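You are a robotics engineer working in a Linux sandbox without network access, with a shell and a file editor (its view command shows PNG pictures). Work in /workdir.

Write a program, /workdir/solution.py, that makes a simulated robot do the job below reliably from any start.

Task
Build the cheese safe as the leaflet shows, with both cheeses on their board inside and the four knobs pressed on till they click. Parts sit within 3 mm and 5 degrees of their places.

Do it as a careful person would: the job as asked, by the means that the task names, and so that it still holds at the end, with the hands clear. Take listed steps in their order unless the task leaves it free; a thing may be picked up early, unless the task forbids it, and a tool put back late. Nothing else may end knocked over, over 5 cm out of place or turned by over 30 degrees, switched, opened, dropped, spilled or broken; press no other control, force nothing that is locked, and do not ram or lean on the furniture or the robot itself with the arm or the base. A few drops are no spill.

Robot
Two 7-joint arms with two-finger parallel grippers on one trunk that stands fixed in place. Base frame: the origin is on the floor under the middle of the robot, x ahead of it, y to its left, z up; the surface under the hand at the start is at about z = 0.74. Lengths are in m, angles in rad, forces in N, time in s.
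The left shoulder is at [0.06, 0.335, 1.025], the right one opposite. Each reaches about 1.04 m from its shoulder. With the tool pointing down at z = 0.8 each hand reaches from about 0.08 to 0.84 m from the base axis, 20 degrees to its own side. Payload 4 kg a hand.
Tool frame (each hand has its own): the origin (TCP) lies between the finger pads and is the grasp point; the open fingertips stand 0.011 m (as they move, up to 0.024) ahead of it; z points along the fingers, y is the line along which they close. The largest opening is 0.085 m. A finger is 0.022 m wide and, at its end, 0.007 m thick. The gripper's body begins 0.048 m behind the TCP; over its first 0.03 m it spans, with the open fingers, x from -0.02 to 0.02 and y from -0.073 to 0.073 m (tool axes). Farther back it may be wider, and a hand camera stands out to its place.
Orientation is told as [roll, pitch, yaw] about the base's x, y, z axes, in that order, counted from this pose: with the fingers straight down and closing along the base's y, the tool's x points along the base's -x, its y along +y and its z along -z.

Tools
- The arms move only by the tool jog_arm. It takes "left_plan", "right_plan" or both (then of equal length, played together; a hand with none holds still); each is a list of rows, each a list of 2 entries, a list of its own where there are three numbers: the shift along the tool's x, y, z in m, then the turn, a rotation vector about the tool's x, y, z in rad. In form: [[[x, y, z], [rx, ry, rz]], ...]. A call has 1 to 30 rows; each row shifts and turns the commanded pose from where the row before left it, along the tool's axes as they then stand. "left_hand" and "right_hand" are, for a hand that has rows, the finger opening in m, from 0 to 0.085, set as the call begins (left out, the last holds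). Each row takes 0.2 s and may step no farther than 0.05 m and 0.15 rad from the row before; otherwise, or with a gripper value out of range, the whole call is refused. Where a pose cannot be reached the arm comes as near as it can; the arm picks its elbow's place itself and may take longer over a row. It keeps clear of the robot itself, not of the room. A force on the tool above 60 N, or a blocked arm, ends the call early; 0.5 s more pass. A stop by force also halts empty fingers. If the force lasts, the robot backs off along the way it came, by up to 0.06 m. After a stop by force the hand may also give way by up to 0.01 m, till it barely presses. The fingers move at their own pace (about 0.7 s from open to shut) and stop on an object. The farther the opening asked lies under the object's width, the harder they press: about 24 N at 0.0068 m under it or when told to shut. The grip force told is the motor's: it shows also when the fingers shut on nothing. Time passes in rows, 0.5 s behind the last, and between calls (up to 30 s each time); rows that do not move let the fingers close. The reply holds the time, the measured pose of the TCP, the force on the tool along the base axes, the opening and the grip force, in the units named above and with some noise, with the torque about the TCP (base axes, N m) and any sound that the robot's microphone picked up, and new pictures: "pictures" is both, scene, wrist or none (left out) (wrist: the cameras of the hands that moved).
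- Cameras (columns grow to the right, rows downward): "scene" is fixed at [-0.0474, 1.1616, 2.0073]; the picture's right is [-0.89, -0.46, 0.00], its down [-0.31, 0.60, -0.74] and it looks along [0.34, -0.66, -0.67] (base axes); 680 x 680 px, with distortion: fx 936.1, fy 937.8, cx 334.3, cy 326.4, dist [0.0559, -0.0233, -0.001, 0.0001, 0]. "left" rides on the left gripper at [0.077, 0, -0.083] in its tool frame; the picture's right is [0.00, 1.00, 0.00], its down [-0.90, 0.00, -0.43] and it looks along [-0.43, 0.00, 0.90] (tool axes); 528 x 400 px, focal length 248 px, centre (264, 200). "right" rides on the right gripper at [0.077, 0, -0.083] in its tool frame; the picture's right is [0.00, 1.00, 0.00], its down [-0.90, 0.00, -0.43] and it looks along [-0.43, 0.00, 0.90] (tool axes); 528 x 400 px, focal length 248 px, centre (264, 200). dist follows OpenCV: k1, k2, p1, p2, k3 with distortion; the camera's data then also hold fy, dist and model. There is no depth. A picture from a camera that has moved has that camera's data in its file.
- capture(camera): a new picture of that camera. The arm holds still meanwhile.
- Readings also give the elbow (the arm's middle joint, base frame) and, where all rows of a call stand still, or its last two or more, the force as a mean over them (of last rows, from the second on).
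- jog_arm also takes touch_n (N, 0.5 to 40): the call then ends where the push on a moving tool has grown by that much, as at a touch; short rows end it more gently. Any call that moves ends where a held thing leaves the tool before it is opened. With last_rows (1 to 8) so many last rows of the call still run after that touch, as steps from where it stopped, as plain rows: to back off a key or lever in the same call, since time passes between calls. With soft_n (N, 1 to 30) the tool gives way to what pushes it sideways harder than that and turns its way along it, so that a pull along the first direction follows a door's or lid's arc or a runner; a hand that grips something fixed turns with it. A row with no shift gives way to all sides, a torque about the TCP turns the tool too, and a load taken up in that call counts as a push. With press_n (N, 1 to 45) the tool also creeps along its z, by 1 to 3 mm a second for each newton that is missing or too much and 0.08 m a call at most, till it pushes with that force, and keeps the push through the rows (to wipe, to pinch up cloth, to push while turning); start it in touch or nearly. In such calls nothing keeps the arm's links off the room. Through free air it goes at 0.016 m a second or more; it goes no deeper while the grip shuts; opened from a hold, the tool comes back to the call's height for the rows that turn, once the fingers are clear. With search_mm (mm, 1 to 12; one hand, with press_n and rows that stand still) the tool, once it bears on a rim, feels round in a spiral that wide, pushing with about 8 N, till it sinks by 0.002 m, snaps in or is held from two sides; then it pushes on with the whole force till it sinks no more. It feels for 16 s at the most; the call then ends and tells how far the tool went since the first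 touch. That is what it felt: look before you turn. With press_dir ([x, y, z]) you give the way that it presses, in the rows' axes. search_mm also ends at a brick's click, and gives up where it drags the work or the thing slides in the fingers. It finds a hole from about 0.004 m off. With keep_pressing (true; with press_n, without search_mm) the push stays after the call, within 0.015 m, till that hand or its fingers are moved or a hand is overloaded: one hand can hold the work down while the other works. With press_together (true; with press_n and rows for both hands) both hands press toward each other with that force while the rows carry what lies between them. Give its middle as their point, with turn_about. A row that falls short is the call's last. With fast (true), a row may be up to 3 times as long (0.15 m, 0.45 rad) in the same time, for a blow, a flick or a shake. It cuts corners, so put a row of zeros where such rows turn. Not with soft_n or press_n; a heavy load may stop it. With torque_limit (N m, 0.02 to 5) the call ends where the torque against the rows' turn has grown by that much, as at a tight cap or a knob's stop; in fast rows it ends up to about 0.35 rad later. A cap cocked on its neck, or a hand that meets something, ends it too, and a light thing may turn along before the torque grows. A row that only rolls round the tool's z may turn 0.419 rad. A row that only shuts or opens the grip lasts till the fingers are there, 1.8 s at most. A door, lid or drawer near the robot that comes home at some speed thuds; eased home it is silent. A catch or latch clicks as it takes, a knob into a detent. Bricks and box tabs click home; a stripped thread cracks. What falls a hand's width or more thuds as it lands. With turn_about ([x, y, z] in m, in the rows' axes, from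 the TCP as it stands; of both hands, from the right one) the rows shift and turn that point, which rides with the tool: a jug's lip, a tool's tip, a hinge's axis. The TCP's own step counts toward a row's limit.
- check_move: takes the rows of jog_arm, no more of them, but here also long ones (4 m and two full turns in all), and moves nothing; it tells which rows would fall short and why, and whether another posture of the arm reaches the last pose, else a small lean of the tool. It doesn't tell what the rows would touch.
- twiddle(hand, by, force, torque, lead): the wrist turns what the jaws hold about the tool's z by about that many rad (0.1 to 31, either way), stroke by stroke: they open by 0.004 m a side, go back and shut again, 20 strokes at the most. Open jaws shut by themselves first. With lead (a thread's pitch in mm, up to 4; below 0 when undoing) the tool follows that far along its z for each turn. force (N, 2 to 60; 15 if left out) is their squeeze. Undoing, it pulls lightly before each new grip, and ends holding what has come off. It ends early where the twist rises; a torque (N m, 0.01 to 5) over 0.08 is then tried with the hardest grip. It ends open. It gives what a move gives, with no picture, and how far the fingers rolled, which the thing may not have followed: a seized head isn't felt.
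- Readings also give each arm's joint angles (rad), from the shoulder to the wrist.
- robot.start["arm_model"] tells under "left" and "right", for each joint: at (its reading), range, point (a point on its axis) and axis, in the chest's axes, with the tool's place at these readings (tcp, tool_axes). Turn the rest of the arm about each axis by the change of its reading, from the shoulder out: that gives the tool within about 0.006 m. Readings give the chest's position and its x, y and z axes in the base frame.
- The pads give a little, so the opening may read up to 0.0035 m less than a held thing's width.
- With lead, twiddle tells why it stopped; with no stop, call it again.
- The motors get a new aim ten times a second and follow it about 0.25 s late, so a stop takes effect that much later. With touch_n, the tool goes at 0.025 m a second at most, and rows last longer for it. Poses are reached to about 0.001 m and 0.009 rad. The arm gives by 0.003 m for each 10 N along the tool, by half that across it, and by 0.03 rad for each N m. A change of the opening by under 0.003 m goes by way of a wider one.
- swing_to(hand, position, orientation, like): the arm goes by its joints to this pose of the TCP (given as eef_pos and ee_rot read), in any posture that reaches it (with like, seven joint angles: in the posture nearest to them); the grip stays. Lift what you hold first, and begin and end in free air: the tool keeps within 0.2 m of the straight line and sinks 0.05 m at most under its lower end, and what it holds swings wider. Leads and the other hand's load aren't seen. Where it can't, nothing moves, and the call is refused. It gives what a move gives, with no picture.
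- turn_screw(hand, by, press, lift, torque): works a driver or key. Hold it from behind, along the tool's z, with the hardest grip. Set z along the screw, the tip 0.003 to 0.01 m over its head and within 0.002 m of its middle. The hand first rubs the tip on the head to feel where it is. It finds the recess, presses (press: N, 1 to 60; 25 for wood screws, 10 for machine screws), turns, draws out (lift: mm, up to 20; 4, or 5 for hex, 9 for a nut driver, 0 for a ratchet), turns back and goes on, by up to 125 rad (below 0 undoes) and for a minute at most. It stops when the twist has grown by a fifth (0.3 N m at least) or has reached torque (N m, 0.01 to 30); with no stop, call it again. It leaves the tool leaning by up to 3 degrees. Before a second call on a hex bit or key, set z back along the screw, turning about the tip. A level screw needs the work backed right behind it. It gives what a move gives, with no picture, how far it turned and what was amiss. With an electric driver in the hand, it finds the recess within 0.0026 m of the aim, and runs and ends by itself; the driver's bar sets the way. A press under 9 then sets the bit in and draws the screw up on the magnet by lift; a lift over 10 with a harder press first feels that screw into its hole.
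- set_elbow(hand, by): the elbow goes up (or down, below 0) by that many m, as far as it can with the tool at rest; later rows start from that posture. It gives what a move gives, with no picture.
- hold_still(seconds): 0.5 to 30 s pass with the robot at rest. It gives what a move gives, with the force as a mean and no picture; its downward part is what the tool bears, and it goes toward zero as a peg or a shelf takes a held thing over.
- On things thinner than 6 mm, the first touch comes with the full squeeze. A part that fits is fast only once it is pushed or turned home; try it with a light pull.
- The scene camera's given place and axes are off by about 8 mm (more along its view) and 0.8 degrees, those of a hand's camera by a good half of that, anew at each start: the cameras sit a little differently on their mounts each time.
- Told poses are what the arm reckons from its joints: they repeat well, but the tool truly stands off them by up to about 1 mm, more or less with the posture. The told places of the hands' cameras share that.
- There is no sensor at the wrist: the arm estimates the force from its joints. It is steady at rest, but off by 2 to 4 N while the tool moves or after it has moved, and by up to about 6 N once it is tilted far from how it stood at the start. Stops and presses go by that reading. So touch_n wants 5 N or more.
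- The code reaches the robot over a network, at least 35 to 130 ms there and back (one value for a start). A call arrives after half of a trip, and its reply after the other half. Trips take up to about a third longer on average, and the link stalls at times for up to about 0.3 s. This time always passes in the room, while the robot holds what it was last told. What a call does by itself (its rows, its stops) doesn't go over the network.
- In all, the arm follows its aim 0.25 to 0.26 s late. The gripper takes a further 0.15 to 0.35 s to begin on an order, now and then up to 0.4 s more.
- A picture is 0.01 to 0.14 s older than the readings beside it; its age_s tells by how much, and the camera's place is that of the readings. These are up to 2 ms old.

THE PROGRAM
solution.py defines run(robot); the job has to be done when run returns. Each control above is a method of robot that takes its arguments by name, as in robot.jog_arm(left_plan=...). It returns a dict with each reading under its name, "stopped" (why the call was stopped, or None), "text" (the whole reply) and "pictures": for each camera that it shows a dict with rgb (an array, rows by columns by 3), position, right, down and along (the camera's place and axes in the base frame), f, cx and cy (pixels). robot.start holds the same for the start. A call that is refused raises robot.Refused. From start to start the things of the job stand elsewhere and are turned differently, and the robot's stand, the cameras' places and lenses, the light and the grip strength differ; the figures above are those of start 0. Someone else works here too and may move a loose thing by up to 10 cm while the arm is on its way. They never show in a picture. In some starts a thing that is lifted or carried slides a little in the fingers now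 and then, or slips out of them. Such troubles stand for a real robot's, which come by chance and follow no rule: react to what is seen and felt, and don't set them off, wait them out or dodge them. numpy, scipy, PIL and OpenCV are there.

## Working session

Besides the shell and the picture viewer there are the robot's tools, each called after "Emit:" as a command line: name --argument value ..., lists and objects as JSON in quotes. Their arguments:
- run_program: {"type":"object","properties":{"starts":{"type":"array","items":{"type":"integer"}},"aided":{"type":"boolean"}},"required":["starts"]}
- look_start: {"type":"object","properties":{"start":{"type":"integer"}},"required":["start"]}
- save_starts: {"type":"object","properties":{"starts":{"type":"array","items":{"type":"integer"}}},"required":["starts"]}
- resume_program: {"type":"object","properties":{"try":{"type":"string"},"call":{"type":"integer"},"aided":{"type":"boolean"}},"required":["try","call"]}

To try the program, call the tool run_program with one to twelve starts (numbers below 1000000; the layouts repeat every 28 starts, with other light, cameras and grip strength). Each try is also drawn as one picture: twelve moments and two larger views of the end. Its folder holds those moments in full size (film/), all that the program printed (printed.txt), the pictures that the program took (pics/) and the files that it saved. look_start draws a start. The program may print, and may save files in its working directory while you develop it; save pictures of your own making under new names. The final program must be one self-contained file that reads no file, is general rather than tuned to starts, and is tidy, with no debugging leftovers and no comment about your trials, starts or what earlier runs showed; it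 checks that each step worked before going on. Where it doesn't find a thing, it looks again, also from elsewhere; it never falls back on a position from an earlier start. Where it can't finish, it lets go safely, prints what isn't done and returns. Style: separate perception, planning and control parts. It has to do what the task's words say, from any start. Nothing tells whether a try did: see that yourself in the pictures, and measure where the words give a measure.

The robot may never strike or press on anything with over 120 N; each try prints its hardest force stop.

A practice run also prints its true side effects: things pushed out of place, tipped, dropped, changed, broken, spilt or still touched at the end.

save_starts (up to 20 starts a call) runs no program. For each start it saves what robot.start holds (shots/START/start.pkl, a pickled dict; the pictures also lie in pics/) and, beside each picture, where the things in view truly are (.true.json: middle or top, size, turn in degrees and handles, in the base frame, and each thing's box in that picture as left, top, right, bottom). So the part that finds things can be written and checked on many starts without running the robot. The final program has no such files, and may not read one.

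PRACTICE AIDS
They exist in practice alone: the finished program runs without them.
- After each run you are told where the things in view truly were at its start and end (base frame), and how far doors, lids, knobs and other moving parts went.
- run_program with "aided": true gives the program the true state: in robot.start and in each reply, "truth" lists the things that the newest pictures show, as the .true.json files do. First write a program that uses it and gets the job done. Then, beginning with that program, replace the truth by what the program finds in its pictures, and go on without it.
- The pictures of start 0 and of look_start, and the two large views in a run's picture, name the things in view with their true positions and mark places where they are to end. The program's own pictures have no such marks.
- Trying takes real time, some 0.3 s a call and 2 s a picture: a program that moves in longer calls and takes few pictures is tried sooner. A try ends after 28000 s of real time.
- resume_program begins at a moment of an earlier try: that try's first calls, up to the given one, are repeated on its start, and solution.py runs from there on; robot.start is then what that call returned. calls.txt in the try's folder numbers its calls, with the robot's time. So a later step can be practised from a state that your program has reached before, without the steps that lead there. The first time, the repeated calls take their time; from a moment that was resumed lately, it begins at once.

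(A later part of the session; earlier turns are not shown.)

View /workdir/dev/a.png

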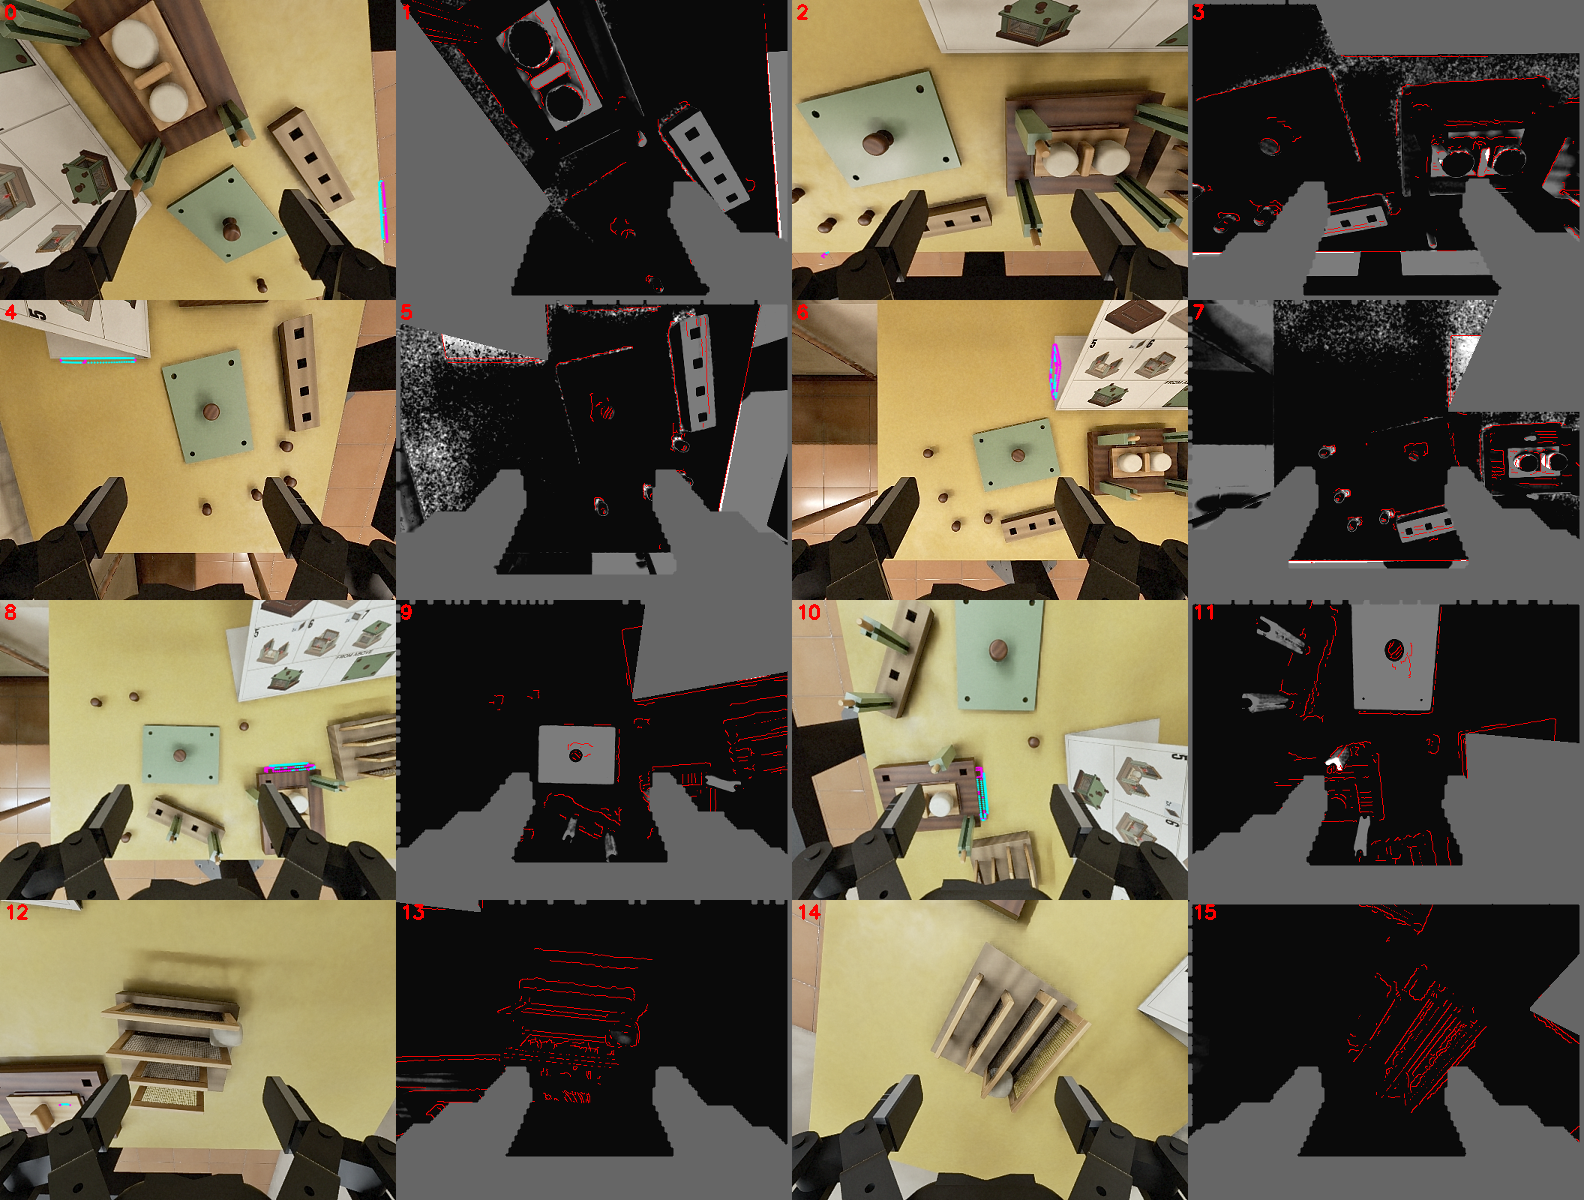

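```bash
cd /workdir/dev; wc -l src/*; cat build.sh
```

```text
    34 src/00_head.py
   127 src/10_geometry.py
   246 src/20_shapes.py
   692 src/30_perception.py
    93 src/40_linkage.py
   577 src/45_planner.py
    99 src/50_control.py
   565 src/60_job.py
  2433 total
#!/bin/bash
# build.sh            -> dev build with tracing;  build.sh RUN UPTO -> dev build that replays;  build.sh final
cd /workdir
cat dev/src/*.py > solution.py
if [ "$1" != final ]; then
  if [ -n "$1" ]; then echo "_RESUME = ('$1', $2)" >> solution.py; else echo "_RESUME = ()" >> solution.py; fi
  echo "_FAULTS = ${FAULTS:-{\}}" >> solution.py
  cat dev/trace.py >> solution.py
fi
python -c "import ast;ast.parse(open('solution.py').read())" && wc -l solution.py
```

```bash
cd /workdir/dev; cat src/00_head.py src/10_geometry.py src/20_shapes.py
```

```text
"""Builds the cheese safe in the leaflet's order: board, cheeses, posts, short and long panels, roof, knobs.

The file has five parts: the geometry of the things, perception (hand cameras only), planning
(grasps and paths), control (arm motions) and the job itself. Lengths are in m, angles in rad,
and a pose is a 4 x 4 matrix. A thing's frame has its origin under its middle and z pointing up.
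"""
import itertools
import re
from collections import Counter
from contextlib import contextmanager, suppress
from dataclasses import dataclass, replace
from functools import cached_property, lru_cache
from typing import NamedTuple

import cv2
import numpy as np
from scipy import ndimage
from scipy.optimize import least_squares
from scipy.spatial import cKDTree
from scipy.spatial.distance import cdist
from scipy.spatial.transform import Rotation

MM = 1e-3
DEG = np.pi / 180
X, Y, Z = np.eye(3)


class Mishap(Exception):
    """A step didn't go as planned; stray is the thing, if any, whose place is no longer known."""

    def __init__(self, text, stray=None):
        super().__init__(text)
        if stray:
            stray.astray = True


# ======================================================================================
# Geometry
# ======================================================================================

def turn(vector):
    """The rotation matrix of a rotation vector."""
    return cv2.Rodrigues(np.asarray(vector, float))[0]


def turn_vector(matrix):
    return Rotation.from_matrix(matrix).as_rotvec()


def pose(position=(0, 0, 0), rotation=np.eye(3)):
    result = np.eye(4)
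    result[:3, :3], result[:3, 3] = rotation, position
    return result


def upright(x=0.0, y=0.0, z=0.0, yaw=0.0):
    return pose((x, y, z), turn(yaw * Z))


def hand_pose(position, heading, pitch=0.0):
    """The tool pointing down, its camera on the side of the heading and its fingers leaning that way by pitch."""
    return pose(position, turn(heading * Z) @ turn(-pitch * Y) @ np.diag([1.0, -1, -1]))


def lane(tool):
    """The steepest way up between the open fingers."""
    return unit(Z - tool[2, 1] * tool[:3, 1])


def twist(six):
    """The pose given by a shift and a rotation vector."""
    return pose(six[:3], turn(six[3:]))


def inverse(frame):
    return np.linalg.inv(frame)


def apply(frame, points):
    return np.asarray(points) @ frame[:3, :3].T + frame[:3, 3]


def shifted(frame, shift):
    return pose(frame[:3, 3] + shift, frame[:3, :3])


def turned(frame, vector, pivot):
    """The frame turned by a rotation vector about a point, both given in the outer frame."""
    rotation = turn(vector)
    return pose(pivot + rotation @ (frame[:3, 3] - pivot), rotation @ frame[:3, :3])


def between(a, b, share):
    """The pose that share of the way from a to b."""
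    rotation = a[:3, :3] @ turn(share * turn_vector(a[:3, :3].T @ b[:3, :3]))
    return pose(a[:3, 3] + share * (b[:3, 3] - a[:3, 3]), rotation)


def gap(a, b):
    """Distance and angle between two poses."""
    return np.linalg.norm(a[:3, 3] - b[:3, 3]), np.linalg.norm(turn_vector(a[:3, :3].T @ b[:3, :3]))


def stepped(path, length, angle):
    """The poses along a path after its first, no farther apart than that length and angle."""
    steps = []
    for a, b in zip(path, path[1:]):
        count = int(np.ceil(max(np.divide(gap(a, b), (length, angle))) + 1e-9))
        steps += [between(a, b, (index + 1) / count) for index in range(count)]
    return steps


def yaw_of(frame):
    return np.arctan2(frame[1, 0] - frame[0, 1], frame[0, 0] + frame[1, 1])


def tilt_of(frame):
    return np.arccos(np.clip(frame[2, 2], -1, 1))


def wrapped(angle):
    return (angle + np.pi) % (2 * np.pi) - np.pi


def unit(vectors):
    return vectors / np.maximum(np.linalg.norm(vectors, axis=-1, keepdims=True), 1e-12)


def box_corners(box):
    return np.array(list(itertools.product(*box.T)))


def box_points(boxes, step):
    """Points spread over the faces of the boxes, which are rows of their lowest and highest corner."""
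    clouds = [np.empty((0, 3))]
    for low, high in boxes:
        ticks = [np.linspace(a, b, int(np.ceil((b - a) / step)) + 1) for a, b in zip(low, high)]
        grid = np.stack(np.meshgrid(*ticks), -1).reshape(-1, 3)
        clouds.append(grid[(np.isclose(grid, low) | np.isclose(grid, high)).any(axis=1)])
    return np.vstack(clouds)


def box_distance(boxes, points, most=0.05):
    """Distance of the nearest point to the nearest box, up to that much; below zero when it is inside."""
    near = (points > boxes[:, 0].min(axis=0) - most) & (points < boxes[:, 1].max(axis=0) + most)
    points = points[near.all(axis=1), None]
    outside = np.maximum(boxes[:, 0] - points, points - boxes[:, 1])
    return (np.linalg.norm(np.maximum(outside, 0), axis=2) + np.minimum(outside.max(axis=2), 0)).min(initial=most)


def crossings(boxes, origins, rays):
    """Where along each ray it enters each box; endless where it misses the box."""
    origins, rays = np.atleast_2d(origins)[:, None], np.where(np.abs(rays) < 1e-9, 1e-9, rays)[:, None]
    low, high = (boxes[:, 0] - origins) / rays, (boxes[:, 1] - origins) / rays
    enter, leave = np.minimum(low, high).max(axis=2), np.maximum(low, high).min(axis=2)
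    return np.where((enter < leave) & (leave > 0), enter, np.inf)


def blocked(boxes, points, eye, grow):
    """Which points are hidden from the eye by the boxes, grown by a margin."""
    return (crossings(boxes + np.outer((-1, 1), [grow] * 3), points, eye - points) < 0.9).any(axis=1)


# ======================================================================================
# The things (their measures are in mm)
# ======================================================================================

def span(x, y, z):
    """A box as rows of its lowest and highest corner; a single number stands for a centred width."""
    return np.array([(-side / 2, side / 2) if np.isscalar(side) else sorted(side) for side in (x, y, z)]).T


def rectangle(length, width, x=0.0, y=0.0):
    return np.array([(-1, -1), (1, -1), (1, 1), (-1, 1)]) * (length / 2, width / 2) + (x, y)


def line(start, end):
    """Samples along an edge, as rows of point and direction."""
    start, end = np.asarray(start, float), np.asarray(end, float)
    length = np.linalg.norm(end - start)
    count = int(np.clip(round(length / 5), 3, 20))
    inset = min(1.5 / length, 0.25)
    share = inset + (1 - 2 * inset) * (np.arange(count) + 0.5) / count
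    return np.c_[start + share[:, None] * (end - start), np.tile((end - start) / length, (count, 1))]


def loop(corners):
    return np.vstack([line(a, b) for a, b in zip(corners, np.roll(corners, -1, axis=0))])


def level(polygon, z):
    return loop(np.c_[polygon, np.full(len(polygon), z)])


def prism(polygon, bottom, top):
    uprights = [line((*corner, bottom), (*corner, top)) for corner in polygon]
    return np.vstack([level(polygon, bottom), level(polygon, top), *uprights])


def ring(x, y, z, radius, count=16):
    angle = np.arange(count) * 2 * np.pi / count
    cos, sin = np.cos(angle), np.sin(angle)
    return np.c_[x + radius * cos, y + radius * sin, np.full(count, z), -sin, cos, np.zeros(count)]


def arc(r, z, width, height, start, end):
    """Profile rows (r, z, outward normal) along an ellipse; the angles are those of the normal, in degrees."""
    angle = np.arange(start, end + 0.1, 0.5) * DEG
    cos, sin = np.cos(angle), np.sin(angle)
    scale = np.maximum(np.hypot(width * cos, height * sin), 1e-9)
    return np.c_[r + width ** 2 * cos / scale, z + height ** 2 * sin / scale, cos, sin]


def wall(r, bottom, top):
    return np.array([(r, z, 1, 0) for z in np.arange(bottom + 1, top - 0.5, 1.0)])


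class Shape:
    """How a thing is built: boxes of a material each, sharp edges, and a turned part with its profile.

    The skin is a cloud of points all over it, and each solid has a cloud of its own, told with its material.
    The paint is a few points that show the first material.
    A reversible thing is the same when it is flipped upside down; a slender one doesn't stand by itself.
    """

    def __init__(self, solids=(), edges=(), lathe=None, symmetry=2, reversible=False, skin=None, paint=None):
        self.squares, self.symmetry, self.reversible = len(solids), symmetry, reversible
        self.profile, self.hoops = np.empty((0, 4)), np.empty((0, 3))
        if lathe:
            r, z = np.vstack(lathe[1:]).T[:2]
            solids = [*solids, (lathe[0], span(2 * r.max(), 2 * r.max(), (z.min(), z.max())))]
            self.profile = np.vstack(lathe[1:]) * (MM, MM, 1, 1)
            self.hoops = np.vstack([ring(0, 0, *at, 12)[:, :3] for at in zip(z[::45], r[::45])]) * MM
        self.materials = [material for material, _ in solids]
        self.boxes = np.array([box for _, box in solids]) * MM
        self.edges = np.vstack([np.empty((0, 6)), *edges]) * (MM, MM, MM, 1, 1, 1)
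        self.skin = np.vstack([box_points(self.boxes[:self.squares], 11 * MM), self.hoops]) if skin is None else skin * MM
        self.clouds = [(None, self.skin)] if skin is not None else [
            (material, box_points(box[None], 20 * MM) if index < self.squares else self.hoops)
            for index, (material, box) in enumerate(zip(self.materials, self.boxes))]
        self.centre = (self.boxes[:, 0].min(axis=0) + self.boxes[:, 1].max(axis=0)) / 2
        self.size = self.boxes[:, 1].max(axis=0) - self.boxes[:, 0].min(axis=0)
        self.slender = self.size[2] > 3 * self.size.min()
        self.radii = np.sqrt(np.sum(self.size ** 2) - self.size ** 2) / 2
        main = box_points(self.boxes[:1], self.size.max() / 5) if self.squares else self.hoops[::3]
        self.paint = 0.9 * main + 0.1 * main.mean(axis=0) if paint is None else paint * MM
        self.flip = turned(np.eye(4), np.pi * X, self.boxes[0].mean(axis=0) if paint is None else self.centre)

    def outline(self, eye):
        """The edge samples that the thing itself doesn't hide from the point eye."""
        edges, rim = self.edges, self.rim(eye)
        return np.vstack([edges[~blocked(self.boxes, edges[:, :3], eye, -0.2 * MM)],
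                          rim[~blocked(self.boxes[:self.squares], rim[:, :3], eye, -0.2 * MM)]])

    def rim(self, eye):
        """Samples along the line where the turned part meets its background, about 2 mm apart."""
        r, z, out, up = self.profile.T
        cosine = (r * out + up * (z - eye[2])) / (out * max(np.hypot(*eye[:2]), 0.1 * np.abs(eye[2])) + 1e-12)
        grazed = np.abs(cosine) < 1
        spread = np.arccos(cosine[grazed])
        angle = np.arctan2(eye[1], eye[0]) + np.r_[spread, -spread]
        r, z, out, up = np.tile(self.profile[grazed], (2, 1)).T
        points, normals = np.c_[r * np.cos(angle), r * np.sin(angle), z], np.c_[out * np.cos(angle), out * np.sin(angle), up]
        kept = np.unique(np.round(points / (2 * MM)), axis=0, return_index=True)[1]
        points, normals, rays = points[kept], normals[kept], eye - points[kept]
        share = (self.profile[:, 1] - points[:, 2:]) / (rays[:, 2:] + 1e-9)
        passing = np.linalg.norm(points[:, None, :2] + share[..., None] * rays[:, None, :2], axis=2)
        return np.c_[points, unit(np.cross(normals, rays))][~(passing < self.profile[:, 0] - 0.3 * MM).any(axis=1)]


def post_shape():
    """A square post with a tenon below, a dowel on top and grooves in its +x and +y faces."""
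    half, slot, floor = 10.9, 3.7, 5.0
    section = [(-half, -half), (half, -half), (half, -slot), (floor, -slot), (floor, slot), (half, slot),
               (half, half), (slot, half), (slot, floor), (-slot, floor), (-slot, half), (-half, half)]
    uprights = [line((*corner, 16), (*corner, 106)) for corner in section if half in np.abs(corner)]
    shoulders = [line((*corner, 16), (*corner * inward, 16))
                 for corner in rectangle(2 * half, 2 * half) for inward in ((0.6, 1), (1, 0.6))]
    return Shape([("green", span(2 * half, 2 * half, (16, 106))), (None, span(13, 13, (0, 16)))],
                 [level(section, 106), prism(rectangle(13, 13), 0, 16), *uprights, *shoulders],
                 (None, wall(4.4, 106, 124), arc(2.4, 124, 2, 3, 0, 90)), symmetry=1)


def panel_shape(length):
    """A wooden frame round a gauze."""
    window = rectangle(length - 2 * RAIL, 88 - 2 * RAIL, 0, 44)
    return Shape([("light", span(length, 6, (76, 88))), (None, span(length, 6, (0, 76)))],
                 [prism(rectangle(length, 6), 0, 88), *[loop(np.insert(window, 1, y, axis=1)) for y in (-3, 3)]],
                 reversible=True, paint=loop(np.insert(rectangle(length - RAIL, 88 - RAIL, 0, 44), 1, 0, axis=1))[::2, :3])


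def leaflet_shape():
    """A sheet that leans back along x; it is found by where its white foot meets the table."""
    slope = np.array([np.cos(60 * DEG), 0, np.sin(60 * DEG)])
    sheet = [up * slope + side * Y for up, side in rectangle(297, 420, 148.5)]
    skin = [up * slope + side * Y for up in np.linspace(0, 297, 21) for side in np.linspace(-210, 210, 29)]
    return Shape([("white", span((0, 12), 420, (-1, 0))), ("table", span((-12, 0), 420, (-1, 0)))], [loop(sheet)],
                 symmetry=1, skin=np.array(skin))


CORNERS = rectangle(160, 112)
POST_HOLES = (-75, -25, 25, 75)
PANEL_SLOTS = {-60: 100, -20: 100, 20: 148, 60: 148}
BASE_TOP, RACK_FLOOR, TENON, POST_TOP, RAIL, PLATE = 29, 8, 16, 106, 11, 9

BASE = Shape([("dark", span(206, 158, (0, BASE_TOP)))],
             [prism(rectangle(206, 158), 0, BASE_TOP), *[level(rectangle(15, 15, *at), BASE_TOP) for at in CORNERS]])
BOARD = Shape([("light", span(124, 72, (0, 8))), (None, span(14, 44, (8, 36)))], [prism(rectangle(124, 72), 0, 8)])
CHEESE = Shape(lathe=("white", arc(18.4, 14.8, 3.9, 14.8, -90, 90)), symmetry=0, reversible=True)
POST = post_shape()
PANELS = {length: panel_shape(length) for length in (100, 148)}
ROOF = Shape([("green", span(200, 150, (0, PLATE)))],
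             [prism(rectangle(200, 150), 0, PLATE), *[ring(*at, PLATE, 5.25) for at in CORNERS]],
             ("dark", arc(13.4, PLATE, 0.01, 0.01, -90, 0), arc(8, 34.5, 7.9, 7, -45, 0), arc(8, 34.5, 7.9, 7.5, 0, 90)))
KNOB = Shape(lathe=("dark", arc(9.3, 0, 0.01, 0.01, -90, 0), wall(9.3, 0, 12),
                    arc(0, 18.7, 11.4, 8, -45, 0), arc(0, 18.7, 11.4, 7.3, 0, 90)), symmetry=0)
POST_RACK = Shape([("grey", span(200, 48, (0, 24)))],
                  [prism(rectangle(200, 48), 0, 24), *[level(rectangle(15, 15, x), 24) for x in POST_HOLES]])
PANEL_RACK = Shape([("grey", span(174, 150, (0, 24)))], [prism(rectangle(174, 150), 0, 24)], symmetry=1)
LEAFLET = leaflet_shape()
PARTS = {"board": BOARD, "cheese": CHEESE, "post": POST, "short panel": PANELS[100], "long panel": PANELS[148],
         "roof": ROOF, "knob": KNOB}

FINGERTIP, FINGER_LINK = 24 * MM, 57 * MM


def fingertip(opening):
    """How far the fingertips stand ahead of the TCP."""
    return FINGERTIP - FINGER_LINK + np.sqrt(FINGER_LINK ** 2 - (opening / 2 - 6.4 * MM) ** 2)


def finger_boxes(opening):
    """The fingers, their links and the palm, in the tool frame."""
    half, tip = opening / 2 / MM, fingertip(opening) / MM
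    finger = [(22, (half, half + 8), (tip - 38, tip)), (15, (half, half + 12), (tip - 38, tip - 8)),
              (16, (half, half + 17), (tip - 46, tip - 36))]
    for share in (0, 0.2, 0.4):
        y, z = half + 8 - share * (half - 5), tip - 46 - share * (tip + 30)
        finger += [(36, (y - 5, y + 6), (z - 7, z + 5)), (18, (y, y + 22 + 55 * share), (z - 7, z + 3))]
    fingers = [span(x, np.multiply(y, side), z) for x, y, z in finger for side in (-1, 1)]
    return np.array([*fingers, span(44, 80, (-78, -55))]) * MM


@lru_cache(maxsize=64)
def hand_boxes(opening):
    """All the room that a hand takes up, with its camera and wrist."""
    body = [span(40, 146, (-78, -48)), span((-56, 45), 146, (-140, -78)), span((40, 100), 44, (-125, -66)),
            span(110, 110, (-370, -140))]
    return np.vstack([finger_boxes(opening), np.array(body) * MM])


@lru_cache(maxsize=64)
def hand_points(opening):
    return box_points(hand_boxes(opening), 15 * MM)


@dataclass(eq=False)
class Thing:
    """A thing stands on the table or in its holder, unless it has fallen; it is astray while its pose is in doubt.

    Its haunts are the places where it may be then: each a holder with a pose on it, or None with a pose on the table.
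    Its mirages are points where it seemed to be from afar, but wasn't to be seen from nearby.
    """
    name: str
    shape: Shape
    pose: np.ndarray
    holder: "Thing" = None
    fallen: bool = False
    astray: bool = False
    haunts: tuple = ()
    mirages: tuple = ()

    @property
    def centre(self):
        return apply(self.pose, self.shape.centre)

    @property
    def skin(self):
        return apply(self.pose, self.shape.skin)

    @property
    def haunt(self):
        return self.holder, inverse(self.holder.pose) @ self.pose if self.holder else self.pose

    def moved(self, change):
        return Thing(self.name, self.shape, change @ self.pose)

    @contextmanager
    def supposed(self, place):
        """Has the thing at another pose for a while."""
        real, self.pose = self.pose, place
        yield
        self.pose = real


def kit(height):
    """The things of the job as they rest at first, in groups that stand together, each round the z axis."""
    def single(name, shape):
        return [Thing(name, shape, upright(z=height))]

    posts, panels = single("post rack", POST_RACK), single("panel rack", PANEL_RACK)
    foot = height + RACK_FLOOR * MM
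    posts += [Thing("post", POST, upright(x * MM, 0, foot), posts[0]) for x in POST_HOLES]
    panels += [Thing("short panel" if length == 100 else "long panel", PANELS[length], upright(0, y * MM, foot), panels[0])
               for y, length in PANEL_SLOTS.items()]
    return [single("base", BASE), single("roof", ROOF), panels, single("board", BOARD), posts, single("leaflet", LEAFLET),
            *[single("cheese", CHEESE) for _ in range(2)], *[single("knob", KNOB) for _ in range(4)]]
```

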